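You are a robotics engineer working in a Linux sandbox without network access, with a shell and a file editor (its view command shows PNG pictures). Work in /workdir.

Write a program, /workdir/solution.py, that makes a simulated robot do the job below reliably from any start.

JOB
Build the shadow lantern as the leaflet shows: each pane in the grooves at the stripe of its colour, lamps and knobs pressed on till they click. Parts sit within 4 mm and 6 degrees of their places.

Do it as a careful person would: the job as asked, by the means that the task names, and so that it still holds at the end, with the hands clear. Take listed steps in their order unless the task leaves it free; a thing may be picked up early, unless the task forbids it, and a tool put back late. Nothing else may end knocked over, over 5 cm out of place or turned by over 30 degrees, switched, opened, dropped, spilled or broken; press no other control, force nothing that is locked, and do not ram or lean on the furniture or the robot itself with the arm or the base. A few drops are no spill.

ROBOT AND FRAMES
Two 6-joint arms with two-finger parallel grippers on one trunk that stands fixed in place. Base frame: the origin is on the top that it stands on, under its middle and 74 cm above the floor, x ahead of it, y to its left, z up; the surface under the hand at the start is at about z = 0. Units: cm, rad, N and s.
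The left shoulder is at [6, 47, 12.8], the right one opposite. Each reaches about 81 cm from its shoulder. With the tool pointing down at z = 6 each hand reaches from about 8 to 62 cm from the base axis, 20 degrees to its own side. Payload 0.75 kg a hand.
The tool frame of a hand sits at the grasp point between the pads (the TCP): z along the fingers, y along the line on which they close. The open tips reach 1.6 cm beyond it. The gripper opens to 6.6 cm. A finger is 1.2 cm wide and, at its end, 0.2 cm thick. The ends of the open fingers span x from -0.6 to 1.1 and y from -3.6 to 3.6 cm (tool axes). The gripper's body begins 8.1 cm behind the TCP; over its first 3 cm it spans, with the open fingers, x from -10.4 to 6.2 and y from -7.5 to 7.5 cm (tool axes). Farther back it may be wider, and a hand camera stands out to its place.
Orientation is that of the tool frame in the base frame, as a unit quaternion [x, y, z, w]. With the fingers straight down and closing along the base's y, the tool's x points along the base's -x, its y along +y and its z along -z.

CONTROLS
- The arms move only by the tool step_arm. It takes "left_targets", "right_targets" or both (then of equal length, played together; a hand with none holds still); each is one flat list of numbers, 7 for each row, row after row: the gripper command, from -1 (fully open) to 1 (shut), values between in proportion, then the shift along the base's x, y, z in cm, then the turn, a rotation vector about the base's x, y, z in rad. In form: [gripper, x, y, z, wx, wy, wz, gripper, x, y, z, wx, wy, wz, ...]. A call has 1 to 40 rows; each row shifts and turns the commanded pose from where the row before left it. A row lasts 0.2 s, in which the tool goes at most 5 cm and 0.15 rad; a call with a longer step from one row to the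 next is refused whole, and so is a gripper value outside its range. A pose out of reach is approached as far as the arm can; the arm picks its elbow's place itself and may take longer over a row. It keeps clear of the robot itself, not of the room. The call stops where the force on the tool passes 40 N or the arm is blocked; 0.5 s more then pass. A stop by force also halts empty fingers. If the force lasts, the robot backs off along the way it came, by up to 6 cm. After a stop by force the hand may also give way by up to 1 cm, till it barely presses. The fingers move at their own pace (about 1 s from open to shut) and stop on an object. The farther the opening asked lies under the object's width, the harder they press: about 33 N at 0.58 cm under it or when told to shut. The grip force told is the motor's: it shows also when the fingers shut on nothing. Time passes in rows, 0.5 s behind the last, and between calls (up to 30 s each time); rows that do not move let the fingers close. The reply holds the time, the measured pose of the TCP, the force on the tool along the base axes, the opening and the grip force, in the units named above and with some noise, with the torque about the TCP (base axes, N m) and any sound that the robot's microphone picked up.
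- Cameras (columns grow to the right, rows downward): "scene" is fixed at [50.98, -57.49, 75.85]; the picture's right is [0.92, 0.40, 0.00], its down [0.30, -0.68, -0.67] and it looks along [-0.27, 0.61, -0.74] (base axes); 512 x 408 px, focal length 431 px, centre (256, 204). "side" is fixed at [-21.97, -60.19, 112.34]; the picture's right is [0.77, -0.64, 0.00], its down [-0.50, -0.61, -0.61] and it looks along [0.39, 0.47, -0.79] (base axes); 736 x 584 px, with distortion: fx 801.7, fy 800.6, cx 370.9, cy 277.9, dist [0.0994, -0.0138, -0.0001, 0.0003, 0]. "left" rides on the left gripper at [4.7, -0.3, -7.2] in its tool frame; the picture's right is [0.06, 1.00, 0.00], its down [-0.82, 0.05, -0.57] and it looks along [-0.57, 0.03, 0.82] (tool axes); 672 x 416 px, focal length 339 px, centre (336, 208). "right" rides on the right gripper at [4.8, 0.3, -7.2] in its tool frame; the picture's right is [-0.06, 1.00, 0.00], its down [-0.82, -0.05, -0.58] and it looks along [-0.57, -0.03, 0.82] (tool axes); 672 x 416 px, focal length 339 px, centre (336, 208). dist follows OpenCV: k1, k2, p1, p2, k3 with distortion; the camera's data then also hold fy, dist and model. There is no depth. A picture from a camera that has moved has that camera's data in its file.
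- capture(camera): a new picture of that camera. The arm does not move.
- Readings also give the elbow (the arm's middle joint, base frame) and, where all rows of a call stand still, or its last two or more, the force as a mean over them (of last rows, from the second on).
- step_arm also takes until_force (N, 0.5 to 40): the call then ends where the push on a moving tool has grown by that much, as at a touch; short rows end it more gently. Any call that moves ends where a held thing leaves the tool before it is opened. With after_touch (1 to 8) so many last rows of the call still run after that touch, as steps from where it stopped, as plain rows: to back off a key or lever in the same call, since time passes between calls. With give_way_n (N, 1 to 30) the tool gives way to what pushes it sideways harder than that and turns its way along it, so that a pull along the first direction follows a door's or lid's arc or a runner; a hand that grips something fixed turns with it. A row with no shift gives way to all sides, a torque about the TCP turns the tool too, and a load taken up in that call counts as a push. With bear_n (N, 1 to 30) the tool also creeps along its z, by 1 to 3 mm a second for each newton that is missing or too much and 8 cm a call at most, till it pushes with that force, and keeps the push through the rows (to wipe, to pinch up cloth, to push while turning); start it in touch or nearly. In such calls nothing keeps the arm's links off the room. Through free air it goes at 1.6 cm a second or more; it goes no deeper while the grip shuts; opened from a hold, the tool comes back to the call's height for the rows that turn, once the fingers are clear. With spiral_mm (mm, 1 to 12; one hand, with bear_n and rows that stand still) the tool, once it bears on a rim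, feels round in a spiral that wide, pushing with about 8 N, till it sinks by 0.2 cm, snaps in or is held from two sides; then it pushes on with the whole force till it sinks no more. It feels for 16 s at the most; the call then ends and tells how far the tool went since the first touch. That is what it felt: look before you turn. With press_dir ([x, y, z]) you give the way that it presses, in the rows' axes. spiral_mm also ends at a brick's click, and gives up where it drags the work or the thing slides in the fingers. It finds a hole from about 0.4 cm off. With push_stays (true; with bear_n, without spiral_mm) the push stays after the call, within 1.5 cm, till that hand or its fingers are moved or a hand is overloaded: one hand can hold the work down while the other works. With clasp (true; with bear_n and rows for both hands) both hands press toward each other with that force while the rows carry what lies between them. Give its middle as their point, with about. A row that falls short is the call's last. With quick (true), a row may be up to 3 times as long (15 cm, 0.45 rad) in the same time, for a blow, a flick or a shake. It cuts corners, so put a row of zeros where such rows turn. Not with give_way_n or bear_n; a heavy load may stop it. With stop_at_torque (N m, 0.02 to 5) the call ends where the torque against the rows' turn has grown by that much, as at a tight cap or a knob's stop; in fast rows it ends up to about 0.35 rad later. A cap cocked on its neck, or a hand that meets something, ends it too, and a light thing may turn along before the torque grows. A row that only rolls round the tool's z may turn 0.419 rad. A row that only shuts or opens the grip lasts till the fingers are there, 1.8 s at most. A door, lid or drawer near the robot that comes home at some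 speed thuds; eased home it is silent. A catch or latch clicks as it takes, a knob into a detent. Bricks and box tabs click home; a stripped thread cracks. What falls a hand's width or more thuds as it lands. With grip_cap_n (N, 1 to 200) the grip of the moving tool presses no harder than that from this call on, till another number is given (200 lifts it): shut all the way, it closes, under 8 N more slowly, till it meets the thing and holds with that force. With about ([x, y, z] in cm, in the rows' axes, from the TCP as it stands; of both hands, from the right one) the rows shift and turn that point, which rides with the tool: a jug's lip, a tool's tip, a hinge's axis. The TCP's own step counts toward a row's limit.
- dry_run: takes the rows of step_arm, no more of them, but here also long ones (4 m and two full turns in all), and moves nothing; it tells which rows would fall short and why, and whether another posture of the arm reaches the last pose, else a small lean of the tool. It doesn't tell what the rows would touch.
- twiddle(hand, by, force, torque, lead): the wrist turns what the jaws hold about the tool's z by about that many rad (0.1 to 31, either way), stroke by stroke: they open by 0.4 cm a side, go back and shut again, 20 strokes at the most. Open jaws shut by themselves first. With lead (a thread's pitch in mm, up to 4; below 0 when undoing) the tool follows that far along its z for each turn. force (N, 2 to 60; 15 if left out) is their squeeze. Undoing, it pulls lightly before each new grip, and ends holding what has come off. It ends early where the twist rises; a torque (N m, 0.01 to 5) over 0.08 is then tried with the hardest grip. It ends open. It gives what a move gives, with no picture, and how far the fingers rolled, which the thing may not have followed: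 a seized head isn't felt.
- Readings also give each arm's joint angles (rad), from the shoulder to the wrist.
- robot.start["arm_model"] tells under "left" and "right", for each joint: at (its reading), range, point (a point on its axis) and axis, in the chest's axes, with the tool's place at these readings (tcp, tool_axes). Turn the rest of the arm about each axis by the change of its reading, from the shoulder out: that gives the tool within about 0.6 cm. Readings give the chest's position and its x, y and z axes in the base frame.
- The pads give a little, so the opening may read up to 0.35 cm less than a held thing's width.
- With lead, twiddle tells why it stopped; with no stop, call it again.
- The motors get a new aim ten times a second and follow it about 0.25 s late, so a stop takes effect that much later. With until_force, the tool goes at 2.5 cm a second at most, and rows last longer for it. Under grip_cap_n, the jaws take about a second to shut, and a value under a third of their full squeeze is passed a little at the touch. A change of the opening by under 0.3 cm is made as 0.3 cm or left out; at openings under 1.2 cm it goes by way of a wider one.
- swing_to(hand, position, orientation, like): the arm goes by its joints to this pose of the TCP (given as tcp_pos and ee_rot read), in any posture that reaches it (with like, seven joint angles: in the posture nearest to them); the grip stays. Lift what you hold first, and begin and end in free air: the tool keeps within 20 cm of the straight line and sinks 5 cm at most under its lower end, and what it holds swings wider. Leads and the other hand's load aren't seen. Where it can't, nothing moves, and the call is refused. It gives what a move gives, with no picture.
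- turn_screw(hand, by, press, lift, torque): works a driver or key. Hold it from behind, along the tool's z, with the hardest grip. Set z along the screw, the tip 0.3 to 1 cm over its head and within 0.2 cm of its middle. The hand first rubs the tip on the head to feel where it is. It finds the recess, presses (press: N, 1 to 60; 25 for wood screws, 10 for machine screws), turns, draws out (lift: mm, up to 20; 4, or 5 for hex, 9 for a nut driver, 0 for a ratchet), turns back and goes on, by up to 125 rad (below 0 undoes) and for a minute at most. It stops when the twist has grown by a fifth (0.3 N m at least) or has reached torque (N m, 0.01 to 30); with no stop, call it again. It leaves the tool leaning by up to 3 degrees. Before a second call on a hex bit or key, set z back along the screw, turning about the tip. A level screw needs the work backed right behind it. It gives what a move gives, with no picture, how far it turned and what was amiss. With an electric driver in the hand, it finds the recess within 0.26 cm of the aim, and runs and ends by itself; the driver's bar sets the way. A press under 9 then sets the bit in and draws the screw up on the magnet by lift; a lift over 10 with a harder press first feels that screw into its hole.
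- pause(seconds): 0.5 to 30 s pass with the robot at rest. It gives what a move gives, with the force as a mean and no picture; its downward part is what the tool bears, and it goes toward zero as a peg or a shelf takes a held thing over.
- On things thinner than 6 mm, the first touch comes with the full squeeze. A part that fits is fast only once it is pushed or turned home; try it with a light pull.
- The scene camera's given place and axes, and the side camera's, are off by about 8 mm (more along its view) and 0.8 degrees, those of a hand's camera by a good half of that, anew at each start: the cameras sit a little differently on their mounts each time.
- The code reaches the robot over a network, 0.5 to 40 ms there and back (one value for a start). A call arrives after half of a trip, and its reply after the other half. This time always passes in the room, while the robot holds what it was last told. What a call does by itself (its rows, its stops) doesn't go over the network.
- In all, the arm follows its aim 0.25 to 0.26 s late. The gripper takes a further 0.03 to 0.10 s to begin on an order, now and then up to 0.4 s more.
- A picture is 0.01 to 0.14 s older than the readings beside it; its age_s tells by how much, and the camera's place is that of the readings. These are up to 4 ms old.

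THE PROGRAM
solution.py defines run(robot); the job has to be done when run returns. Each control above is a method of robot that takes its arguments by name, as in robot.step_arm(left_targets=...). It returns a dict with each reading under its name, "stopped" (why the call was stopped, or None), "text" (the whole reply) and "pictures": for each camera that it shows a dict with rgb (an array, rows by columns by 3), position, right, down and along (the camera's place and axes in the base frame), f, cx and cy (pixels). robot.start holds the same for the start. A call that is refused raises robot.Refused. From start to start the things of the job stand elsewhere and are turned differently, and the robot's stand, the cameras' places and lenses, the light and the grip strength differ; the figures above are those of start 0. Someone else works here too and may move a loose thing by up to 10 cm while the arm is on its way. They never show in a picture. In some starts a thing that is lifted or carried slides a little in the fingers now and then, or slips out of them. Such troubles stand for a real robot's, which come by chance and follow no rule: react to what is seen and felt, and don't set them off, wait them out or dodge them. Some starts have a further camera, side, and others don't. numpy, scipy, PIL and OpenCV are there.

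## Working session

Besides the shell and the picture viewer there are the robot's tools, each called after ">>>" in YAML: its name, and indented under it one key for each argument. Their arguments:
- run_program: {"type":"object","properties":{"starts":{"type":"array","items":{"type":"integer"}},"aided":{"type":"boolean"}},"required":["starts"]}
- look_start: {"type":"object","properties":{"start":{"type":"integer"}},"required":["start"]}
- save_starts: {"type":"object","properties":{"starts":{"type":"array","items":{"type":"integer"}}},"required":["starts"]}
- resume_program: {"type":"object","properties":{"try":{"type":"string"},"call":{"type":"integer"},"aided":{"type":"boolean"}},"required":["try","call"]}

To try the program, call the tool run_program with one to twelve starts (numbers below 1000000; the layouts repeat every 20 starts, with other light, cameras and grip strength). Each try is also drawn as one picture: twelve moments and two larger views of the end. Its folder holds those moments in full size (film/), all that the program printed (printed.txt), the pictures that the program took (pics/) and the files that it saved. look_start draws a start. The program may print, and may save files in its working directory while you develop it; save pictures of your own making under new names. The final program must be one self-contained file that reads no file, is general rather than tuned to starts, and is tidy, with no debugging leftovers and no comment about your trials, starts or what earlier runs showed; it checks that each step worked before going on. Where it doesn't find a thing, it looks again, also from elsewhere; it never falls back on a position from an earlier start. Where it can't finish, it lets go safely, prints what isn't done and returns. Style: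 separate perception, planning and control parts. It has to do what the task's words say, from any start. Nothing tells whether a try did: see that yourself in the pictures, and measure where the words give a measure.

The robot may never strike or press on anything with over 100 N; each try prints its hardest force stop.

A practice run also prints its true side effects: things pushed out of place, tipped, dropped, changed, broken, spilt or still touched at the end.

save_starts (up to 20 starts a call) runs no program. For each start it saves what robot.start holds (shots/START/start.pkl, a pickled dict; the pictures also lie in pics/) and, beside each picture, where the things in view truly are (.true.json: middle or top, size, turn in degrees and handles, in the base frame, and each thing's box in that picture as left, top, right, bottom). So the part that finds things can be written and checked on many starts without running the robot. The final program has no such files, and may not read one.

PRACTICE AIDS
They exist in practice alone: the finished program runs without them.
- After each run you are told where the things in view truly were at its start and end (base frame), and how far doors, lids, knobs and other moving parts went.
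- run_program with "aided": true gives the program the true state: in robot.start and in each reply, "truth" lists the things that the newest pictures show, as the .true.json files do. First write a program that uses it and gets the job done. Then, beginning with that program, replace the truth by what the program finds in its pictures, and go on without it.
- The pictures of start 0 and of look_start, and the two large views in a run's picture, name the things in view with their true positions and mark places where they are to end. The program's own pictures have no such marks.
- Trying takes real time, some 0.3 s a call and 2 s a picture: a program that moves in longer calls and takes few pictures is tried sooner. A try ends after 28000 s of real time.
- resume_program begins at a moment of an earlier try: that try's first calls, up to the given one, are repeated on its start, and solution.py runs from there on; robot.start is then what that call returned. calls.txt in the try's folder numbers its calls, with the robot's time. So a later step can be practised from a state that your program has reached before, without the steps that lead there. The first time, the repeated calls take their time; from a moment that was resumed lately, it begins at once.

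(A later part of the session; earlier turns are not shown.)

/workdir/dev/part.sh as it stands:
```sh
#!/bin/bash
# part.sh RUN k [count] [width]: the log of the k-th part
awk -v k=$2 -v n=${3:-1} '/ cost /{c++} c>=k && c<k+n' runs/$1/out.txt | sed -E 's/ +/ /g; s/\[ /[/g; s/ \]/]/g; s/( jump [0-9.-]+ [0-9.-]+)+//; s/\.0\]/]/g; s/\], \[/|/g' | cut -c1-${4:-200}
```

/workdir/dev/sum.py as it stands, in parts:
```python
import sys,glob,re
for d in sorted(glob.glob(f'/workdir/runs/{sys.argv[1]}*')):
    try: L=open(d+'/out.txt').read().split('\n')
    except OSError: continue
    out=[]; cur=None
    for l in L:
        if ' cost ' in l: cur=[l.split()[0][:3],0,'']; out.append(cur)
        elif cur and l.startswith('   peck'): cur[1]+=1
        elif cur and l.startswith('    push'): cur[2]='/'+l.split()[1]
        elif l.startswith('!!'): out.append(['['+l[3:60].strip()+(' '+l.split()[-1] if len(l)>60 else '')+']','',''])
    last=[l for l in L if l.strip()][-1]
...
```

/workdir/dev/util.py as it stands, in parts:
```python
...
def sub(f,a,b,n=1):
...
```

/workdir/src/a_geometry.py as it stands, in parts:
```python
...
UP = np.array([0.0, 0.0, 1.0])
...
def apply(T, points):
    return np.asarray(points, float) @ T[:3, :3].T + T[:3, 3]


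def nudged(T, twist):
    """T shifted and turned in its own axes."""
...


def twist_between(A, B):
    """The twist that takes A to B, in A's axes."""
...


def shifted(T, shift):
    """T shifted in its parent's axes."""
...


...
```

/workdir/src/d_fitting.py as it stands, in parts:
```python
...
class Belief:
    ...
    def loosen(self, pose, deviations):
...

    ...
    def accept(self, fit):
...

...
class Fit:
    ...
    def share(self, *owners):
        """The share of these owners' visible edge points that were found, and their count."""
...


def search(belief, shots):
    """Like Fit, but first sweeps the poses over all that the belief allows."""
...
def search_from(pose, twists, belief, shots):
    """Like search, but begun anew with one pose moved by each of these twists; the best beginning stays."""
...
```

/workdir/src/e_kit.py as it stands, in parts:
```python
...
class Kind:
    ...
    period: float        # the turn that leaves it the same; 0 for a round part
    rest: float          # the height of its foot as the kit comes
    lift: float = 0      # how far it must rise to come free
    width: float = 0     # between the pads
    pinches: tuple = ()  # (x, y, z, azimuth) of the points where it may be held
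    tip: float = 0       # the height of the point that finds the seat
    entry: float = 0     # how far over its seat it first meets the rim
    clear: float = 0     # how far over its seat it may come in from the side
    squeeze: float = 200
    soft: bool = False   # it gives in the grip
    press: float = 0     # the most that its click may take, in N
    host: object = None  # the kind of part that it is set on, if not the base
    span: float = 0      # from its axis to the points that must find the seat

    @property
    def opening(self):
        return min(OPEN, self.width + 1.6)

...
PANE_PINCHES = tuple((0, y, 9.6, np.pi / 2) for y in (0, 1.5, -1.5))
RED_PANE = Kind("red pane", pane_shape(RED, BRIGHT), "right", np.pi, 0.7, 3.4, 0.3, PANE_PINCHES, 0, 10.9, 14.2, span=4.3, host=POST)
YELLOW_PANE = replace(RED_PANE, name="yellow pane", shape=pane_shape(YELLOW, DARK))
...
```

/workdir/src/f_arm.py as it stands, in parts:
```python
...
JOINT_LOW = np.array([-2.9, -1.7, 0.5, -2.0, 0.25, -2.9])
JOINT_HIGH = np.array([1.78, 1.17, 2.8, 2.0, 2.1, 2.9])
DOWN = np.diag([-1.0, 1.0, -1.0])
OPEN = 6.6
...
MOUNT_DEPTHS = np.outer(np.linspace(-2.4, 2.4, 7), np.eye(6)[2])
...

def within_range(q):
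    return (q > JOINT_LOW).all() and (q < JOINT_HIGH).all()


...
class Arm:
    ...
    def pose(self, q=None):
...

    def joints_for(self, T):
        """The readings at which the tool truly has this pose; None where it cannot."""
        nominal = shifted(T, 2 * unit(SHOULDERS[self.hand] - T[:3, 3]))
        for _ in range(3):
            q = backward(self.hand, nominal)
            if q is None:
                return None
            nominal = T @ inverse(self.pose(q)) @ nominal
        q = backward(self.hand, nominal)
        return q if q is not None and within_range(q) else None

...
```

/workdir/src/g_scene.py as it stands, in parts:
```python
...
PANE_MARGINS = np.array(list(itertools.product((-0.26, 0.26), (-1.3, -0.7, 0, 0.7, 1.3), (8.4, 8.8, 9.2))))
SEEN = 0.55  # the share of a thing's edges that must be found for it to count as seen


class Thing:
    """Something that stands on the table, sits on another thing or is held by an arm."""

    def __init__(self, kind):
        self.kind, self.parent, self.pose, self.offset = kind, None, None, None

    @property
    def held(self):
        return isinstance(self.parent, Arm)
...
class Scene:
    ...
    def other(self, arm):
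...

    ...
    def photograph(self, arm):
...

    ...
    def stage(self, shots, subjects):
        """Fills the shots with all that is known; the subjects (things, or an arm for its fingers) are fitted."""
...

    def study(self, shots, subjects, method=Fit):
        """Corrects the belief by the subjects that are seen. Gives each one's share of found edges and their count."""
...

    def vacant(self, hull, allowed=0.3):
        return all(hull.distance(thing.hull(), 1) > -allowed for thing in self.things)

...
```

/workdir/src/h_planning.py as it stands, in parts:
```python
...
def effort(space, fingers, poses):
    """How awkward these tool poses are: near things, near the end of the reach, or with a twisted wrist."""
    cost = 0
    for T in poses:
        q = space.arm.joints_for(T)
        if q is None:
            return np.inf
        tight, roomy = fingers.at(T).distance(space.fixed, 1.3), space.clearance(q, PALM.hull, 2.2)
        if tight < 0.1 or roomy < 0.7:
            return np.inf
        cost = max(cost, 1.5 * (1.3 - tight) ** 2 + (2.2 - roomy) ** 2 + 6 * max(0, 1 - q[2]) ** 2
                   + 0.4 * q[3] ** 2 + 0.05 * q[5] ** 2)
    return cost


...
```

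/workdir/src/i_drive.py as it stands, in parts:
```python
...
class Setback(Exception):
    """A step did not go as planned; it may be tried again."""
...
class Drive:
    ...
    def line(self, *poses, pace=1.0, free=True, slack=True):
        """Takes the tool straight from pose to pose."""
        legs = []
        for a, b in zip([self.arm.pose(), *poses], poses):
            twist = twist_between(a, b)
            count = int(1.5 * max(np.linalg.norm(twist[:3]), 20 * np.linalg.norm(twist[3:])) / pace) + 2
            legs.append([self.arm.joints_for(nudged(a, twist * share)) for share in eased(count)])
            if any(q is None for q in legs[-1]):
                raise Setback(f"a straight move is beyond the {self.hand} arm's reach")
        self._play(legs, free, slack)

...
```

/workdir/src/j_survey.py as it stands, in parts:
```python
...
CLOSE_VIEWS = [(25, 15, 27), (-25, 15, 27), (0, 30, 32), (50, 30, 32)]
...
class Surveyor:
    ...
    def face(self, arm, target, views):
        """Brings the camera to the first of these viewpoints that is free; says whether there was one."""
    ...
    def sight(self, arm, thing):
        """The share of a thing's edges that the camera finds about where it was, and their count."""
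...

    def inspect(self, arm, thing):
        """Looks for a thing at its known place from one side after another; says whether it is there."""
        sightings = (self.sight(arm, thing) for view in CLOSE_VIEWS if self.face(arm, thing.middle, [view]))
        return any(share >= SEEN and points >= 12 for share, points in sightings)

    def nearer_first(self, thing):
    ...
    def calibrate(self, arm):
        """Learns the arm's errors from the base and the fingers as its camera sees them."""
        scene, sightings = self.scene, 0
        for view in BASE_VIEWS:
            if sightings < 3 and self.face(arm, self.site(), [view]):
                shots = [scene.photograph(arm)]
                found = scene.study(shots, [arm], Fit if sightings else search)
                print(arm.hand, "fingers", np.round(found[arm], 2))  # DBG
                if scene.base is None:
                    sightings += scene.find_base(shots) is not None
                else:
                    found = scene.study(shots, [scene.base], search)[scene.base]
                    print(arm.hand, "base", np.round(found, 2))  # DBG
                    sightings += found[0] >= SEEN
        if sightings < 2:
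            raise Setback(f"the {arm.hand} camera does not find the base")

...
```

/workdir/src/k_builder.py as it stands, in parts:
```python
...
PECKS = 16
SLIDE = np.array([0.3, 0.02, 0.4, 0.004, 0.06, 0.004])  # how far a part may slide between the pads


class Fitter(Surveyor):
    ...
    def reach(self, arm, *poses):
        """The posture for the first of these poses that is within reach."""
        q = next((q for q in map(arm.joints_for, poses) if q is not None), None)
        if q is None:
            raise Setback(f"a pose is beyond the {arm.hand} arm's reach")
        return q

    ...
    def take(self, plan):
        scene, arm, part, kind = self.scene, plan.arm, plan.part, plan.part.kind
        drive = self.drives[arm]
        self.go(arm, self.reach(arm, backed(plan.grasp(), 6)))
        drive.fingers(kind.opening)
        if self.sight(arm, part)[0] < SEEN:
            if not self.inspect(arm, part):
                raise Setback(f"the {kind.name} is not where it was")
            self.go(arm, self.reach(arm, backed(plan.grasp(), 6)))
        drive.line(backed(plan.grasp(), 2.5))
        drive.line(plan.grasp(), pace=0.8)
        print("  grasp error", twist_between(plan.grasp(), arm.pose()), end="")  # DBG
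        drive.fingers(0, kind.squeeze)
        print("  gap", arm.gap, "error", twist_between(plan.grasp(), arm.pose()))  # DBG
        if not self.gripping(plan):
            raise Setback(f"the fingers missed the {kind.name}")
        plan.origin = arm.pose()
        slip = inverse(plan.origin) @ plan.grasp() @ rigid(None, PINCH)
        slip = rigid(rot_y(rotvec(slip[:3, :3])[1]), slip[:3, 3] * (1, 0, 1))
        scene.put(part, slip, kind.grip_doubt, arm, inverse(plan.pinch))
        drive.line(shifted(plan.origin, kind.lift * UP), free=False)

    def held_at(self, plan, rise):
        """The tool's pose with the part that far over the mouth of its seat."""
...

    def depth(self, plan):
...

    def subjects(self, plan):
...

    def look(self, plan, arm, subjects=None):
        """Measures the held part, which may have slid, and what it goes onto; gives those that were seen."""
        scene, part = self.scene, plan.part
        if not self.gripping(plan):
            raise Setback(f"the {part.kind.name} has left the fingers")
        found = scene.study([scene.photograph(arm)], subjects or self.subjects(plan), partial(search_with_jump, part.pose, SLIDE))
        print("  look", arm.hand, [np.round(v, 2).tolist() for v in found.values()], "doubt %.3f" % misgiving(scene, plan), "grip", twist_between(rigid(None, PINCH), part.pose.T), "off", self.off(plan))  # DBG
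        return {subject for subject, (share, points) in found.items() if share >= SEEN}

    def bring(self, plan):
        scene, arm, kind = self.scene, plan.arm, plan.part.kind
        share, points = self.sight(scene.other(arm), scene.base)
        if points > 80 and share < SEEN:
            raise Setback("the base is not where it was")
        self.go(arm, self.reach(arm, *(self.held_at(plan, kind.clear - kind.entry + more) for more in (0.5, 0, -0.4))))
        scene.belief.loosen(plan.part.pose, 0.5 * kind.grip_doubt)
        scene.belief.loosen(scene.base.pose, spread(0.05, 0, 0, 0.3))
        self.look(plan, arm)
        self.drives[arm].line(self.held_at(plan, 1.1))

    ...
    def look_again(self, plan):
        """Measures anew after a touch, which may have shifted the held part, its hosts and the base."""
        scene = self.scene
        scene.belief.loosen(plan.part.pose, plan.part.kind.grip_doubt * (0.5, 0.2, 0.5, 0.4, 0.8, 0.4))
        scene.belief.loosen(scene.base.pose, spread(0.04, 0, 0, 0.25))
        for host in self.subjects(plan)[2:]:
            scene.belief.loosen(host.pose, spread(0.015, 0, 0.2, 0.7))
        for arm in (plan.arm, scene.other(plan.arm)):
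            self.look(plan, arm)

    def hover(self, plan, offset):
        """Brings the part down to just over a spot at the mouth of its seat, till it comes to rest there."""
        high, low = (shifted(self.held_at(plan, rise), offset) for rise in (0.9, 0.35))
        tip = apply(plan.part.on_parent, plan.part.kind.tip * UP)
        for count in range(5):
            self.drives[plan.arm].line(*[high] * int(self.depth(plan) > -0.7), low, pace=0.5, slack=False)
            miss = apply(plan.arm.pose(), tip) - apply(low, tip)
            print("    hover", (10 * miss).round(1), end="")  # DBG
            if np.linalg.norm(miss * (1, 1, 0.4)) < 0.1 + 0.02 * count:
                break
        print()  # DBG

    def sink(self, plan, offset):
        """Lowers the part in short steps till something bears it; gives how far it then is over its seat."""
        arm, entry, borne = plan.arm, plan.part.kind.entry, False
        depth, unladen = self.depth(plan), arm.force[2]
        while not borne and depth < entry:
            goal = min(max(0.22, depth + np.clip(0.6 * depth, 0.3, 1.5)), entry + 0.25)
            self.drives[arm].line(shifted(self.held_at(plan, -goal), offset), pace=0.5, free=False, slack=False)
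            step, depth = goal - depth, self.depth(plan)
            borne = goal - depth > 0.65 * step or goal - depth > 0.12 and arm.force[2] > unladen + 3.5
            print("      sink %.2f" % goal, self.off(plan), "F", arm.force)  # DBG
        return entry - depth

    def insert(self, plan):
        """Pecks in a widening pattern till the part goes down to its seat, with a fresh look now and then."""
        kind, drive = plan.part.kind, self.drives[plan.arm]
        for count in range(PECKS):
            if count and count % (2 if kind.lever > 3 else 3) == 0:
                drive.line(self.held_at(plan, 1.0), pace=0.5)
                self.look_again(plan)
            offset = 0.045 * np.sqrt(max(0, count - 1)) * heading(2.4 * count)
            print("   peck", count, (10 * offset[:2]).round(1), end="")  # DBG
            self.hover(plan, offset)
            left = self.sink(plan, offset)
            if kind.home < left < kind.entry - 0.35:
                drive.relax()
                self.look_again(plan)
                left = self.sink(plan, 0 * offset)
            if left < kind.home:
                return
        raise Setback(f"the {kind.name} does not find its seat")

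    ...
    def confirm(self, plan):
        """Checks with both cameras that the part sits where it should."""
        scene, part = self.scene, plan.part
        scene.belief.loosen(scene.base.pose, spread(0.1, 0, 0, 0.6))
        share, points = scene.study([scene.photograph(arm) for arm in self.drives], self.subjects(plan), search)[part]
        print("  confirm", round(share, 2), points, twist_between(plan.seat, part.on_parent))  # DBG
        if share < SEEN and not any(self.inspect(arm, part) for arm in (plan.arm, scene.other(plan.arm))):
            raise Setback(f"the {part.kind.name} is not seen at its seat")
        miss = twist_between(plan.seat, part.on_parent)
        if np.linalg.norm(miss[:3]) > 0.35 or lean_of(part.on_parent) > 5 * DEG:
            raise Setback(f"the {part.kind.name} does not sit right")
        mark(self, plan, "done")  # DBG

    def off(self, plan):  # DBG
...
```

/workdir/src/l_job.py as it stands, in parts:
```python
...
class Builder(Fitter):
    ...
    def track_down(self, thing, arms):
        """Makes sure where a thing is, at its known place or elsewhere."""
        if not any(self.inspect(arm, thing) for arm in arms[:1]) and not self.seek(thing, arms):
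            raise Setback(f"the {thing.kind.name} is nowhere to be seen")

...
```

```bash
cd /workdir && export OMP_NUM_THREADS=1 OPENBLAS_NUM_THREADS=1; python3 - <<'E'
import sys; sys.path.insert(0,'dev')
from util import sub
# joint slack in execution
sub('src/f_arm.py','''def within_range(q):
    return (q > JOINT_LOW).all() and (q < JOINT_HIGH).all()''','''def within_range(q, leeway=0.0):
    return (q > JOINT_LOW - leeway).all() and (q < JOINT_HIGH + leeway).all()''')
sub('src/f_arm.py','''    def joints_for(self, T):''','''    def joints_for(self, T, leeway=0.0):''')
sub('src/f_arm.py','''within_range(q) else None''','''within_range(q, leeway) else None''')
sub('src/f_arm.py','''DOWN = np.diag''','''LEEWAY = 0.14  # how far a move may go past the range that plans keep to
DOWN = np.diag''')
sub('src/i_drive.py','self.arm.joints_for(nudged(a, twist * share))','self.arm.joints_for(nudged(a, twist * share), LEEWAY)')
sub('src/k_builder.py','''        q = next((q for q in map(arm.joints_for, poses) if q is not None), None)
''','''        postures = (arm.joints_for(T, leeway) for leeway in (0, LEEWAY) for T in poses)
        q = next((q for q in postures if q is not None), None)
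''')
sub('src/h_planning.py','''+ 0.4 * q[3] ** 2''','''+ 6 * max(0, 0.6 - q[4]) ** 2 + 0.4 * q[3] ** 2''')
# fingers
sub('src/j_survey.py','''        scene, sightings = self.scene, 0
''','''        scene, sightings, method = self.scene, 0, partial(search_from, arm.mount, MOUNT_DEPTHS)
''')
sub('src/j_survey.py','''                found = scene.study(shots, [arm], Fit if sightings else search)
                print(arm.hand, "fingers", np.round(found[arm], 2))  # DBG
''','''                found = scene.study(shots, [arm], method)  # DBG
                print(arm.hand, "fingers", np.round(found[arm], 2), twist_between(arm.nominal_mount, arm.mount.T))  # DBG
                if found[arm][0] >= SEEN:  # ALT if scene.study(shots, [arm], method)[arm][0] >= SEEN:
                    method = Fit
''')
# pooled inspection
sub('src/j_survey.py','''    def inspect(self, arm, thing):
        """Looks for a thing at its known place from one side after another; says whether it is there."""
        sightings = (self.sight(arm, thing) for view in CLOSE_VIEWS if self.face(arm, thing.middle, [view]))
        return any(share >= SEEN and points >= 12 for share, points in sightings)
''','''    def inspect(self, arms, thing, *sightings):
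        """Looks for a thing at its known place from one side after another, till all sightings together are sure."""
        for arm, view in itertools.product(arms, CLOSE_VIEWS):
            if not convincing(sightings) and self.face(arm, thing.middle, [view]):
                sightings += (self.sight(arm, thing),)
        return convincing(sightings)
''')
sub('src/g_scene.py','''class Thing:''','''def convincing(sightings):
    """Whether sightings, each a share of found edge points and their count, together show a thing."""
    count = sum(points for _, points in sightings)
    return count >= 30 and sum(share * points for share, points in sightings) >= SEEN * count


class Thing:''')
sub('src/k_builder.py','if not self.inspect(arm, part):','if not self.inspect([arm], part):')
sub('src/k_builder.py','''        share, points = scene.study([scene.photograph(arm) for arm in self.drives], self.subjects(plan), search)[part]
        print("  confirm", round(share, 2), points, twist_between(plan.seat, part.on_parent))  # DBG
        if share < SEEN and not any(self.inspect(arm, part) for arm in (plan.arm, scene.other(plan.arm))):
''','''        sighting = scene.study([scene.photograph(arm) for arm in self.drives], self.subjects(plan), search)[part]
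        print("  confirm", np.round(sighting, 2), twist_between(plan.seat, part.on_parent))  # DBG
        if not part.kind.press and not self.inspect([plan.arm, scene.other(plan.arm)], part, sighting):
''')
sub('src/k_builder.py','"""Checks with both cameras that the part sits where it should."""','"""Checks with both cameras that the part sits where it should; one that has clicked need not show."""')
sub('src/l_job.py','if not any(self.inspect(arm, thing) for arm in arms[:1]) and not','if not self.inspect(arms[:1], thing) and not')
# perch
sub('src/e_kit.py','''    squeeze: float = 200
''','''    perch: float = 1.1   # how far over the rim it is measured, clear of all that stands beside its way in
    squeeze: float = 200
''')
sub('src/e_kit.py','10.9, 14.2, span=4.3','10.9, 14.2, perch=2.9, span=4.3')
sub('src/k_builder.py','self.drives[arm].line(self.held_at(plan, 1.1))','self.drives[arm].line(self.held_at(plan, kind.perch))')
sub('src/k_builder.py','''        found = scene.study([scene.photograph(arm)], subjects or self.subjects(plan), partial(search_with_jump, part.pose, SLIDE))
''','''        shots = [scene.photograph(arm)]
        found = scene.study(shots, subjects or self.subjects(plan), partial(search_with_jump, part.pose, SLIDE))
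        if found[part][0] < SEEN and found[part][1] > 60:
            found[part] = scene.regain(part, shots)
''')
sub('src/g_scene.py','''    def vacant(''','''    def regain(self, part, shots):
        """Looks for a held part that may have swung far round between the pads."""
        T, cov = part.pose.T, self.belief.cov.copy()
        self.belief.loosen(part.pose, SLIDE)
        self.stage(shots, [part])
        fit = search_from(part.pose, SWINGS, self.belief, shots)
        print("      regain", np.round(fit.share(part), 2), twist_between(T, part.pose.T))  # DBG
        if fit.share(part)[0] >= SEEN + 0.15:
            self.belief.accept(fit)
            return fit.share(part)
        part.pose.T = part.pose.mean = T
        self.belief.cov = cov
        return 0.0, 0

    def vacant(''')
sub('src/k_builder.py','''SLIDE = np.array([0.3, 0.02, 0.4, 0.004, 0.06, 0.004])  # how far a part may slide between the pads
''','')
sub('src/g_scene.py','''SEEN = 0.55''','''SLIDE = np.array([0.3, 0.02, 0.4, 0.004, 0.06, 0.004])  # how far a part may slide between the pads
SWINGS = np.outer(np.linspace(-0.8, 0.8, 9), np.eye(6)[4])
SEEN = 0.55''')
sub('src/k_builder.py','''        for arm in (plan.arm, scene.other(plan.arm)):
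            self.look(plan, arm)

    def hover(self, plan, offset):
        """Brings the part down to just over a spot at the mouth of its seat, till it comes to rest there."""
        high, low = (shifted(self.held_at(plan, rise), offset) for rise in (0.9, 0.35))
        tip = apply(plan.part.on_parent, plan.part.kind.tip * UP)
        for count in range(5):
            self.drives[plan.arm].line(*[high] * int(self.depth(plan) > -0.7), low, pace=0.5, slack=False)
            miss = apply(plan.arm.pose(), tip) - apply(low, tip)
            print("    hover", (10 * miss).round(1), end="")  # DBG
            if np.linalg.norm(miss * (1, 1, 0.4)) < 0.1 + 0.02 * count:
                break
        print()  # DBG
''','''        if plan.part not in self.look(plan, plan.arm) | self.look(plan, scene.other(plan.arm)):
            raise Setback(f"the {plan.part.kind.name} is no longer seen in the fingers")

    def hover(self, plan, offset, rise=0.35, within=0.1):
        """Brings the part down to a spot over the mouth of its seat, again till it comes to rest there."""
        high, low = (shifted(self.held_at(plan, rise + more), offset) for more in (0.55, 0))
        tip = apply(plan.part.on_parent, plan.part.kind.tip * UP)
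        for count in range(5):
            self.drives[plan.arm].line(*[high] * int(-self.depth(plan) < rise + 0.35), low, pace=0.5, slack=False)
            miss = apply(plan.arm.pose(), tip) - apply(low, tip)
            print("    hover", (10 * miss).round(1), end="")  # DBG
            if np.linalg.norm(miss * (1, 1, 0.4)) < within + 0.02 * count:
                break
        print()  # DBG

    def caught(self, plan):
        """Whether the held part has swung round, as a wide one does unfelt where one side of it is held up."""
        before = plan.part.pose.T
        return plan.part not in self.look(plan, plan.arm) or abs(twist_between(before, plan.part.pose.T)[4]) > 0.04
''')
sub('src/k_builder.py','''            borne = goal - depth > 0.65 * step or goal - depth > 0.12 and arm.force[2] > unladen + 3.5
            print("      sink %.2f" % goal, self.off(plan), "F", arm.force)  # DBG
''','''            borne = goal - depth > 0.65 * step or goal - depth > 0.12 and arm.force[2] > unladen + 3.5
            print("      sink %.2f" % goal, self.off(plan), "F", arm.force)  # DBG
            if plan.part.kind.span > 3 and goal - step < 0.5 <= depth and self.caught(plan):
                return entry
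''')
sub('src/k_builder.py','''        for count in range(PECKS):
''','''        if kind.perch > 2:
            self.hover(plan, np.zeros(3), kind.perch - 0.4, 0.18)
        for count in range(PECKS):
''')
E
python3 dev/build.py harness x_exp; cat dev/t7.py | head -50
```

```text
2137 lines
from util import *; load_all(globals())
import time,traceback
exec(open('dev/t3.py').read().split("if __name__")[0].split('\n',1)[1])
# kinematic rehearsal of the whole job: perfect arms, no pictures
def mark(*a): pass
def _play(self,legs,free,slack=True):
    self.arm.q=legs[-1][-1]; self.rows=getattr(self,'rows',0)+sum(map(len,legs))
Drive._play=_play; Drive.relax=lambda s:None
def _push(s,*a): s.sounds.append('snap')
Drive.push=_push
def _fingers(s,gap,squeeze=200): s.arm.gap=gap or CUR.width-.1
Drive.fingers=_fingers
Scene.photograph=lambda s,arm: s._shot(arm.lens,arm,{e:e.stance() for e in s.arms.values()})
def _study(s,shots,subjects,method=None):
    s.stage(shots,subjects); b=s.belief; I=np.zeros_like(b.cov); n={t:0 for t in subjects}
    for c in contours_of(shots):
        link=b.sensitivity(c.shot.chain,c.item.chain); I+=link.T@c.evidence(np.full(len(c),.8))[0]@link; n[c.item.owner]+=len(c)
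    b.cov=b.informed(I); return {t:(1.0*(k>0),k) for t,k in n.items()}
Scene.study=_study
def rehearse(n,verbose=False):
    global CUR
    sc=true_scene(n); job=Builder(sc.robot); job.scene=sc; arms=list(sc.arms.values()); job.drives={a:Drive(None,a,arms,sc.robot.start) for a in arms}
    out=[]; so=sys.stdout; t0=time.time()
    for a in arms: job.rest(a); sc.study([sc.photograph(a)],[sc.base,a])
    for kind,seat in job.agenda():
        CUR=kind; buf=_io.StringIO(); sys.stdout=buf
        try:
            job.plan=None; job.install(kind,seat); d=re.findall(r'doubt ([\d.]+)',buf.getvalue()); out.append(f"{kind.name[:2]}{len(d)}:{d[-1][1:4]}"+'!'*buf.getvalue().count('no way'))
        except Setback as e:
            out.append(f'[{kind.name}: {e} @{[f.name for f in traceback.extract_tb(e.__traceback__)][2:4]}]')
            if verbose: sys.stdout=so; print(buf.getvalue()); return job
            part=next((t for a in arms for t in sc.on(a)),None) or next(t for t in sc.things if t.kind is kind and t.parent is not sc.base)
            sc.put(part,seat,spread(.05,.05,.2,.3),sc.base); job.seated.append(part)
            for a in arms: a.q=viewpoint(a,job.site(),0,28,43)
        sys.stdout=so
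        if os.environ.get('V'): print(*[l for l in buf.getvalue().splitlines() if re.search(os.environ['V'],l)],sep='\n')
    print(n,sc.base.T[:2,3],round(np.degrees(yaw_of(sc.base.T))),' '.join(out),round(time.time()-t0),flush=True)
if __name__=='__main__':
    for n in map(int,sys.argv[1:]): rehearse(n)
```

```bash
cd /workdir && cat > dev/sh.py <<'E'
import re,glob,sys,numpy as np
S={}
for d in sorted(sum((glob.glob(f'/workdir/runs/{a}*') for a in sys.argv[1:]),[])):
    try: L=open(d+'/out.txt')
    except OSError: continue
    for l in L:
        if ' cost ' in l: k=l.split()[0][:3].replace('yel','red'); hand='left' if ' left ' in l else 'right'
        m=re.search(r'look (\w+) \[\[([\d.]+), ([\d.]+)\]',l)
        if m: S.setdefault((k,'own' if m[1]==hand else 'other'),[]).append((float(m[2]),float(m[3])))
        m=re.search(r'confirm \[? *([\d.]+) +([\d.]+)',l)
        if m: S.setdefault((k,'confirm'),[]).append((float(m[1]),float(m[2])))
for k in dict.fromkeys(k for k,_ in S):
    print(k,'  '.join(f"{w} n{len(S[k,w])} pts{np.median([p for _,p in S[k,w]]):.0f} q5/25/50 {np.round(np.percentile([s for s,_ in S[k,w]],[5,25,50]),2)}" for w in ('own','other','confirm') if (k,w) in S))
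E
python3 dev/sh.py 027_start306 027_start309 027_start312 026
```

```text
pos own n48 pts164 q5/25/50 [0.76 0.84 0.87]  other n68 pts207 q5/25/50 [0.84 0.93 0.96]  confirm n28 pts336 q5/25/50 [0.88 0.92 0.94]
red own n30 pts40 q5/25/50 [0.69 0.78 0.89]  other n47 pts202 q5/25/50 [0.78 0.92 0.97]  confirm n18 pts70 q5/25/50 [0.42 0.63 0.76]
top own n12 pts119 q5/25/50 [0.7  0.91 0.93]  other n15 pts256 q5/25/50 [0.63 0.82 0.86]  confirm n6 pts437 q5/25/50 [0.7  0.71 0.72]
kno own n40 pts30 q5/25/50 [0.51 0.66 0.74]  other n43 pts21 q5/25/50 [0.4  0.68 0.75]  confirm n24 pts62 q5/25/50 [0.58 0.66 0.69]
lam own n14 pts30 q5/25/50 [0.35 0.68 0.78]  other n17 pts21 q5/25/50 [0.42 0.46 0.82]  confirm n6 pts99 q5/25/50 [0.75 0.76 0.79]
spi own n6 pts88 q5/25/50 [0.74 0.74 0.78]  other n8 pts78 q5/25/50 [0.84 0.92 0.95]  confirm n3 pts155 q5/25/50 [0.89 0.9  0.92]
dru own n6 pts173 q5/25/50 [0.92 0.92 0.92]  other n4 pts160 q5/25/50 [0.87 0.89 0.94]  confirm n3 pts268 q5/25/50 [0.93 0.94 0.96]
van own n7 pts103 q5/25/50 [0.82 0.84 0.87]  other n5 pts48 q5/25/50 [0.75 0.76 0.85]  confirm n3 pts190 q5/25/50 [0.8  0.82 0.84]
```

>>> run_program:
  starts: [300,303,315,321]
  aided: true

```text
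start 300: the program ran to its end; ended at 1335 s after 668 calls; force stops 0; side effects: none; picture: runs/029_start300/film.png
truly, at the start (base frame, cm): lantern base middle [31.1, -4.4, 1.9], turned 171.0 degrees; bamboo spindle middle [37.0, -34.5, 7.2], turned -90.0 degrees; picture drum middle [28.0, -34.5, 3.9], turned -90.0 degrees; vane wheel middle [19.0, -33.5, 1.7], turned -90.0 degrees; lantern post middle [39.5, 25.0, 8.2], turned -90.0 degrees; lantern post middle [39.5, 20.0, 8.2], turned -90.0 degrees; lantern post middle [39.5, 15.0, 8.2], turned -90.0 degrees; lantern post middle [39.5, 10.0, 8.2], turned -90.0 degrees; red lantern pane middle [24.9, -23.0, 6.1], turned -90.0 degrees; yellow lantern pane middle [29.9, -23.0, 6.1], turned -90.0 degrees; red lantern pane middle [34.9, -23.0, 6.1], turned -90.0 degrees; yellow lantern pane middle [39.9, -23.0, 6.1], turned -90.0 degrees; lantern top frame middle [24.5, 12.8, 1.6], turned -90.0 degrees; little lamp middle [18.0, -19.0, 1.8], turned -90.0 degrees; little lamp middle [18.0, -23.5, 1.8], turned -90.0 degrees; gold knob middle [18.5, 26.0, 1.7], turned -90.0 degrees
truly, at the end (base frame, cm): lantern base middle [31.1, -4.5, 1.9], turned 171.0 degrees; bamboo spindle middle [31.1, -4.5, 7.1], turned -36.0 degrees; picture drum middle [31.1, -4.5, 8.5], turned -58.0 degrees; vane wheel middle [31.1, -4.5, 12.5], turned -96.0 degrees; lantern post middle [35.1, -10.1, 8.1], turned 171.0 degrees; lantern post middle [27.0, 1.2, 8.1], turned 170.0 degrees; lantern post middle [36.7, -0.4, 8.1], turned -100.0 degrees; lantern post middle [25.4, -8.5, 8.1], turned -99.0 degrees; red lantern pane middle [31.8, 0.4, 7.8], turned 171.0 degrees; yellow lantern pane middle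 [35.9, -5.2, 7.8], turned -99.0 degrees; red lantern pane middle [30.2, -9.3, 7.8], turned 171.0 degrees; yellow lantern pane middle [26.2, -3.7, 7.8], turned -99.0 degrees; lantern top frame middle [31.1, -4.5, 13.8], turned -99.0 degrees; little lamp middle [29.4, -4.2, 4.2], turned -79.0 degrees; little lamp middle [32.8, -4.7, 4.2], turned -57.0 degrees; gold knob middle [36.7, -0.4, 15.5], turned -80.0 degrees
time 1929.9724609851837

start 303: the program ran to its end; ended at 550 s after 289 calls; force stops 0; side effects: none; picture: runs/029_start303/film.png
truly, at the start (base frame, cm): lantern base middle [36.1, -0.7, 1.9], turned 0.0 degrees; bamboo spindle middle [41.7, -31.2, 7.2], turned -91.0 degrees; picture drum middle [32.7, -31.1, 3.9], turned -91.0 degrees; vane wheel middle [23.7, -30.0, 1.7], turned -91.0 degrees; lantern post middle [44.5, 30.0, 8.2], turned -90.0 degrees; lantern post middle [44.5, 25.0, 8.2], turned -90.0 degrees; lantern post middle [44.5, 20.0, 8.2], turned -90.0 degrees; lantern post middle [44.5, 15.0, 8.2], turned -90.0 degrees; red lantern pane middle [29.8, -19.6, 6.1], turned -91.0 degrees; yellow lantern pane middle [34.8, -19.6, 6.1], turned -91.0 degrees; red lantern pane middle [39.8, -19.7, 6.1], turned -91.0 degrees; yellow lantern pane middle [44.8, -19.7, 6.1], turned -91.0 degrees; lantern top frame middle [29.5, 17.8, 1.6], turned -90.0 degrees; little lamp middle [22.9, -15.5, 1.8], turned -91.0 degrees; little lamp middle [22.9, -20.0, 1.8], turned -91.0 degrees; gold knob middle [23.5, 31.0, 1.7], turned -90.0 degrees
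truly, at the end (base frame, cm): lantern base middle [36.0, -0.8, 1.9], turned 0.0 degrees; bamboo spindle middle [36.1, -0.8, 7.1], turned -47.0 degrees; picture drum middle [33.8, -30.4, 3.9], turned -88.0 degrees; vane wheel middle [23.8, -30.1, 1.7], turned -90.0 degrees; lantern post middle [44.5, 30.0, 8.2], turned -90.0 degrees; lantern post middle [44.5, 25.0, 8.2], turned -90.0 degrees; lantern post middle [44.5, 20.0, 8.2], turned -90.0 degrees; lantern post middle [44.5, 15.0, 8.2], turned -90.0 degrees; red lantern pane middle [29.9, -19.6, 6.1], turned -90.0 degrees; yellow lantern pane middle [34.9, -19.7, 6.1], turned -90.0 degrees; red lantern pane middle [40.0, -19.7, 6.1], turned -90.0 degrees; yellow lantern pane middle [45.0, -19.8, 6.1], turned -90.0 degrees; lantern top frame middle [29.5, 17.8, 1.6], turned -90.0 degrees; little lamp middle [34.3, -0.8, 4.2], turned -71.0 degrees; little lamp middle [37.8, -0.8, 4.2], turned -50.0 degrees; gold knob middle [23.5, 31.0, 1.7], turned -90.0 degrees
time 804.8653497695923

start 315: the program ran to its end; ended at 1329 s after 662 calls; force stops 0; side effects: none; picture: runs/029_start315/film.png
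truly, at the start (base frame, cm): lantern base middle [19.3, -4.8, 1.9], turned -96.0 degrees; bamboo spindle middle [37.0, -34.5, 7.2], turned -90.0 degrees; picture drum middle [28.0, -34.5, 3.9], turned -90.0 degrees; vane wheel middle [19.0, -33.5, 1.7], turned -90.0 degrees; lantern post middle [39.5, 25.0, 8.2], turned -90.0 degrees; lantern post middle [39.5, 20.0, 8.2], turned -90.0 degrees; lantern post middle [39.5, 15.0, 8.2], turned -90.0 degrees; lantern post middle [39.5, 10.0, 8.2], turned -90.0 degrees; red lantern pane middle [24.9, -23.0, 6.1], turned -90.0 degrees; yellow lantern pane middle [29.9, -23.0, 6.1], turned -90.0 degrees; red lantern pane middle [34.9, -23.0, 6.1], turned -90.0 degrees; yellow lantern pane middle [39.9, -23.0, 6.1], turned -90.0 degrees; lantern top frame middle [24.5, 12.8, 1.6], turned -90.0 degrees; little lamp middle [18.0, -19.0, 1.8], turned -90.0 degrees; little lamp middle [18.0, -23.5, 1.8], turned -90.0 degrees; gold knob middle [18.5, 26.0, 1.7], turned -90.0 degrees
truly, at the end (base frame, cm): lantern base middle [19.2, -4.9, 1.9], turned -95.0 degrees; bamboo spindle middle [19.2, -4.9, 7.1], turned -43.0 degrees; picture drum middle [19.2, -4.9, 8.5], turned -45.0 degrees; vane wheel middle [19.2, -4.9, 12.5], turned -10.0 degrees; lantern post middle [23.6, -10.2, 8.1], turned 175.0 degrees; lantern post middle [14.7, 0.4, 8.1], turned 175.0 degrees; lantern post middle [24.5, -0.4, 8.1], turned -95.0 degrees; lantern post middle [13.9, -9.3, 8.1], turned -95.0 degrees; red lantern pane middle [24.0, -5.2, 7.8], turned -95.0 degrees; yellow lantern pane middle [19.6, 0.0, 7.8], turned 175.0 degrees; red lantern pane middle [14.2, -4.5, 7.8], turned -95.0 degrees; yellow lantern pane middle [18.7, -9.7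, 7.8], turned 175.0 degrees; lantern top frame middle [19.2, -4.9, 13.8], turned -95.0 degrees; little lamp middle [19.0, -6.6, 4.2], turned -45.0 degrees; little lamp middle [19.3, -3.1, 4.2], turned -45.0 degrees; gold knob middle [24.5, -0.4, 15.5], turned -105.0 degrees
time 1911.8841450214386

start 321: the program ran to its end; ended at 1376 s after 690 calls; force stops 0; side effects: none; picture: runs/029_start321/film.png
truly, at the start (base frame, cm): lantern base middle [19.8, -4.7, 1.9], turned -4.0 degrees; bamboo spindle middle [37.0, -34.5, 7.2], turned -90.0 degrees; picture drum middle [28.0, -34.5, 3.9], turned -90.0 degrees; vane wheel middle [19.0, -33.5, 1.7], turned -90.0 degrees; lantern post middle [39.5, 25.0, 8.2], turned -90.0 degrees; lantern post middle [39.5, 20.0, 8.2], turned -90.0 degrees; lantern post middle [39.5, 15.0, 8.2], turned -90.0 degrees; lantern post middle [39.5, 10.0, 8.2], turned -90.0 degrees; red lantern pane middle [24.9, -23.0, 6.1], turned -90.0 degrees; yellow lantern pane middle [29.9, -23.0, 6.1], turned -90.0 degrees; red lantern pane middle [34.9, -23.0, 6.1], turned -90.0 degrees; yellow lantern pane middle [39.9, -23.0, 6.1], turned -90.0 degrees; lantern top frame middle [24.5, 12.8, 1.6], turned -90.0 degrees; little lamp middle [18.0, -19.0, 1.8], turned -90.0 degrees; little lamp middle [18.0, -23.5, 1.8], turned -90.0 degrees; gold knob middle [18.5, 26.0, 1.7], turned -90.0 degrees
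truly, at the end (base frame, cm): lantern base middle [19.6, -4.9, 1.9], turned -2.0 degrees; bamboo spindle middle [19.6, -4.9, 7.1], turned -27.0 degrees; picture drum middle [19.6, -4.9, 8.5], turned -32.0 degrees; vane wheel middle [19.7, -4.9, 12.5], turned 9.0 degrees; lantern post middle [24.4, -10.0, 8.1], turned 178.0 degrees; lantern post middle [14.9, 0.2, 8.1], turned 178.0 degrees; lantern post middle [24.7, -0.2, 8.1], turned -92.0 degrees; lantern post middle [14.5, -9.6, 8.1], turned -92.0 degrees; red lantern pane middle [19.8, 0.0, 7.8], turned 178.0 degrees; yellow lantern pane middle [24.5, -5.1, 7.8], turned -92.0 degrees; red lantern pane middle [19.4, -9.8, 7.8], turned 178.0 degrees; yellow lantern pane middle [14.8, -4.7, 7.8], turned -92.0 degrees; lantern top frame middle [19.6, -4.9, 13.8], turned 88.0 degrees; little lamp middle [17.9, -4.8, 4.2], turned -71.0 degrees; little lamp middle [21.4, -5.0, 4.2], turned -52.0 degrees; gold knob middle [24.7, -0.2, 15.5], turned -92.0 degrees
time 1997.3307723999023
```

```bash
cd /workdir; python3 dev/sum.py 029; ls runs/029_start303/pics | wc -l; dev/part.sh 029_start303 4 9 170 | head -70
```

```text
029_start300 lam1/30 lam1/20 spi1 dru1 van2 pos1 pos1 pos5 pos1 red1 yel1 yel1 red1 top1 kno1/20 kno1/30 kno1/15 kno1/20 | The lantern is built.
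029_start303 lam5/30 lam1/25 spi3 dru16 [the drum does not find its seat call 224] [a pose is beyond the right arm's reach call 234] [a pose is beyond the right arm's reach call 243] [a pose is beyond the right arm's reach call 253] [a pose is beyond the right arm's reach call 262] [a pose is beyond the right arm's reach call 271] | Not finished: the drum could not be seated. Still to be seated: drum, vane wheel, post, po
029_start315 lam1/20 lam3/15 spi1 dru2 van1 pos2 pos1 pos2 pos1 yel1 red1 red1 yel1 top2 kno1/30 kno1/20 kno1/25 kno1/20 | The lantern is built.
029_start321 lam1/30 lam2/25 spi3 dru2 van2 pos2 pos1 pos1 pos1 red1 yel3 yel1 red1 top0 [the left arm was stopped (stopped in row 6 (left hand): t 513] top1 kno1/30 kno1/35 kno1/30 kno1/35 | The lantern is built.
152
drum right tilt 15 cost 0.2 [0. 0. 5.08]
 spot right drum [[0.97, 189]] [32.739 -30.763 3.91]
 grasp error [0.075 0.017 0.019 0. 0.004 0.] gap 5.45 error [0.009 -0.007 -0.04 0.001 0. 0.]
 spot left base [[0.96, 309|0.84, 51|0.84, 22|0.85, 22]] [36.031 -0.302 1.82]
 look right [[0.95, 241|1.0, 105|0.0, 0]] doubt 0.077 grip [-0.047 -0.007 0.073 -0.002 0.005 0.001] off [5.7 5.4 68.9 -7.5 6.6 -11.5]
 look right [[0.97, 240|1.0, 191|0.0, 0]] doubt 0.049 grip [-0.047 -0.007 0.074 -0.001 0.005 0.002] off [-1.1 -3.8 12.4 2.4 -3.3 0.4]
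 look left [[0.97, 160|0.99, 142|0.91, 11]] doubt 0.050 grip [-0.047 -0.008 0.071 -0.001 0.005 0.002] off [-1.9 -3.1 13.3 1.9 -2. 1.7]
 == over call 169 clock 371.6 true [([35.9, -1.3, 11.8|8.3, 15.3], -70.0, 0)] mine [35.864 -0.692 11.738] base [([36.0, -0.8, 1.9], 0.0)] [36.035 -0.299 -0.175] drag [2. 
 peck 0 [0. 0.] hover [-1.2 -1.5 -0.5] hover [0.4 -0.2 0.3]
 sink 0.22 [1.2 1.4 1.2 10.4 -7.7 -0.7] F [0.8 2.2 7.1]
 peck 1 [-0. 0.] hover [0.2 0.6 -0.2]
 sink 0.22 [0.8 1.8 1.1 8.4 -3.2 -0.7] F [0.9 2.5 6.]
 peck 2 [0. -0.4] hover [-0.2 0.5 0.3]
 sink 0.22 [0.2 0.4 0.9 5.8 -2.3 -0.5] F [0. 0. 5.7]
 look right [[0.97, 242|1.0, 193|0.0, 0]] doubt 0.084 grip [-0.09 -0.011 -0.094 -0.006 -0.036 0.004] off [0.4 -2. 10.7 35.8 -14.6 -1.1]
 look left [[0.96, 161|0.99, 142|1.0, 7]] doubt 0.081 grip [-0.09 -0.009 -0.096 -0.006 -0.036 0.003] off [0.4 -2.1 10.7 35.7 -15.3 -0.8]
 peck 3 [0.4 0.5] hover [0.6 -1.2 -0.5] hover [-0.1 0.9 -0.2]
 sink 0.22 [0.5 1.2 1.9 2.5 -1. -1.5] F [1. 1.8 1.3]
 peck 4 [-0.8 -0.1] hover [1. 1.4 -0.9] hover [0.7 0.3 -0.9]
 sink 0.22 [0.1 0.4 2.5 8.3 -6.8 0.8] F [3. 4.8 6.7]
 peck 5 [0.8 -0.5] hover [-0.8 0.3 -0.9]
 sink 0.22 [0.7 0.3 2.7 5.3 -2.6 1.7] F [0.7 -0.4 5.1]
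 look right [[0.93, 242|1.0, 204|0.0, 0]] doubt 0.109 grip [-0.089 -0.01 -0.114 -0.007 -0.048 0.003] off [1.3 -1.9 10.4 9.2 -5.7 -6.7]
 look left [[0.96, 166|0.99, 143|0.89, 9]] doubt 0.104 grip [-0.088 -0.009 -0.118 -0.007 -0.048 0.003] off [1.5 -1.9 10.4 9.5 -5.8 -6.1]
 peck 6 [-0.3 1.] hover [-0.8 -0. 0.]
 sink 0.22 [-1.3 1.1 -1.3 -2.1 2. -0.5] F [0.2 -0.1 1.5]
 sink 0.43 [-1. 1.4 -2.2 -0.2 1.1 -0.7] F [1.3 2.2 1.9]
 peck 7 [-0.5 -1.] hover [-0.5 1.1 -0.7] hover [-0.4 -0.6 -0.1]
 sink 0.22 [0.1 0. 1.5 6.5 -4.9 2.2] F [2.2 2.8 7.1]
 peck 8 [1.1 0.4] hover [-0.8 -0.4 -1.6] hover [-0.5 -0.1 -1.7]
 sink 0.22 [1.9 1.6 1.6 8.8 -5.2 1.3] F [2.5 5.1 5.6]
 look right [[0.93, 241|0.99, 206|0.0, 0]] doubt 0.129 grip [-0.102 -0.014 -0.215 -0.005 -0.077 -0.002] off [1.1 -1.6 12.4 28.4 -18.5 7.]
 look left [[0.98, 159|0.99, 143|1.0, 10]] doubt 0.123 grip [-0.101 -0.012 -0.22 -0.006 -0.077 -0.004] off [1.3 -1.5 12.4 28.4 -18.7 8.3]
 peck 9 [-1.2 0.5] hover [0.6 -1.1 0.1] hover [1. 0.2 0.4]
 sink 0.22 [-0.7 2. 2.4 9.5 -9.2 -1.] F [3.1 4.4 7.6]
 peck 10 [0.6 -1.2] hover [0.2 -0.1 0.7]
 sink 0.22 [1.4 0.1 1.9 7.7 -7.8 0.2] F [1.3 3.4 8.2]
 peck 11 [0.4 1.4] hover [1.1 -0.1 1.2] hover [-0.5 -0.2 0.5]
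 sink 0.22 [0.7 2.6 -0.9 6.4 -4.2 -0.8] F [0. -0.2 5.9]
 look right [[0.93, 238|1.0, 222|0.0, 0]] doubt 0.142 grip [-0.109 -0.002 -0.541 0.002 -0.182 -0.001] off [-0.5 -2.6 11.8 84.5 -57.5 -3.3]
 look left [[0.98, 160|1.0, 141|1.0, 8]] doubt 0.137 grip [-0.109 -0.001 -0.544 0.002 -0.182 -0.001] off [-0.4 -2.6 11.9 84.7 -57.7 -3.2]
 peck 12 [-1.3 -0.7] hover [0.4 0.3 -0.1]
 sink 0.22 [-0.6 -0.1 2.6 3.8 -2.9 -0.9] F [2.5 4.6 5.]
 peck 13 [1.5 -0.3] hover [0.4 0.1 -1.4]
 sink 0.22 [2.1 -0.1 2.2 3.2 -0.6 -0.9] F [3.9 6.9 3.6]
 peck 14 [-0.9 1.3] hover [-0.2 -0.3 0.2]
 sink 0.22 [-0.7 2.1 2.1 7.2 -5.3 4.1] F [3.2 5.2 6.1]
 look right [[0.94, 235|1.0, 243|0.0, 0]] doubt 0.155 grip [-0.09 -0.003 -0.577 0.003 -0.206 0.002] off [1.4 -2.1 10.7 17.2 -12.5 -3.6]
 look left [[0.97, 154|1.0, 145|1.0, 8]] doubt 0.149 grip [-0.088 -0.002 -0.583 0.003 -0.207 0.002] off [1.5 -2.1 10.8 17.5 -12.7 -3.6]
 peck 15 [-0.2 -1.7] hover [-0.5 0.4 1.8]
 sink 0.22 [-0.5 -0.2 0. 6.9 -3.2 1.8] F [1.8 3.5 7.2]
Setback: the drum does not find its seat.
!! the drum does not find its seat call 224
 spot left base [[0.97, 515|0.96, 81|0.86, 36|0.86, 35]] [36.051 -0.314 1.863]
 look right [[0.92, 195]] doubt 0.720 grip [-0.024 -0.005 -0.816 -0. -0.292 0.003] off [-131.8 -217.4 131.6 457.5 -280.3 -44.2]
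 spot left base [[0.96, 307|0.92, 49|0.98, 21|0.88, 22]] [36.098 -0.339 1.853]
Setback: a pose is beyond the right arm's reach.
!! a pose is beyond the right arm's reach call 234
 spot left base [[0.98, 513|0.95, 81|0.87, 37|0.93, 36]] [36.046 -0.301 1.881]
 look right [[0.91, 194]] doubt 0.708 grip [-0.027 -0.006 -0.814 -0.001 -0.294 0.003] off [-130.5 -215.8 121.2 437.3 -264.7 -40.]
 spot left base [[0.98, 310|0.82, 51|0.8, 21|0.85, 23]] [36.085 -0.338 1.867]
Setback: a pose is beyond the right arm's reach.
!! a pose is beyond the right arm's reach call 243
 spot left base [[0.97, 509|0.93, 81|0.85, 36|0.73, 35]] [36.022 -0.305 1.875]
 look right [[0.91, 195]] doubt 0.707 grip [-0.028 -0.003 -0.812 -0.004 -0.294 0.005] off [-130.2 -216.1 125.4 447. -272.4 -48.5]
 spot left base [[0.96, 309|0.92, 50|0.94, 21|0.8, 22]] [36.063 -0.291 1.841]
Setback: a pose is beyond the right arm's reach.
!! a pose is beyond the right arm's reach call 253
 spot left base [[0.97, 510|0.94, 81|0.89, 37|0.84, 35]] [36.048 -0.308 1.859]
 look right [[0.89, 194]] doubt 0.703 grip [-0.029 -0.003 -0.81 -0.004 -0.295 0.007] off [-130.6 -214.8 122.7 439.7 -268.5 -44.4]
```

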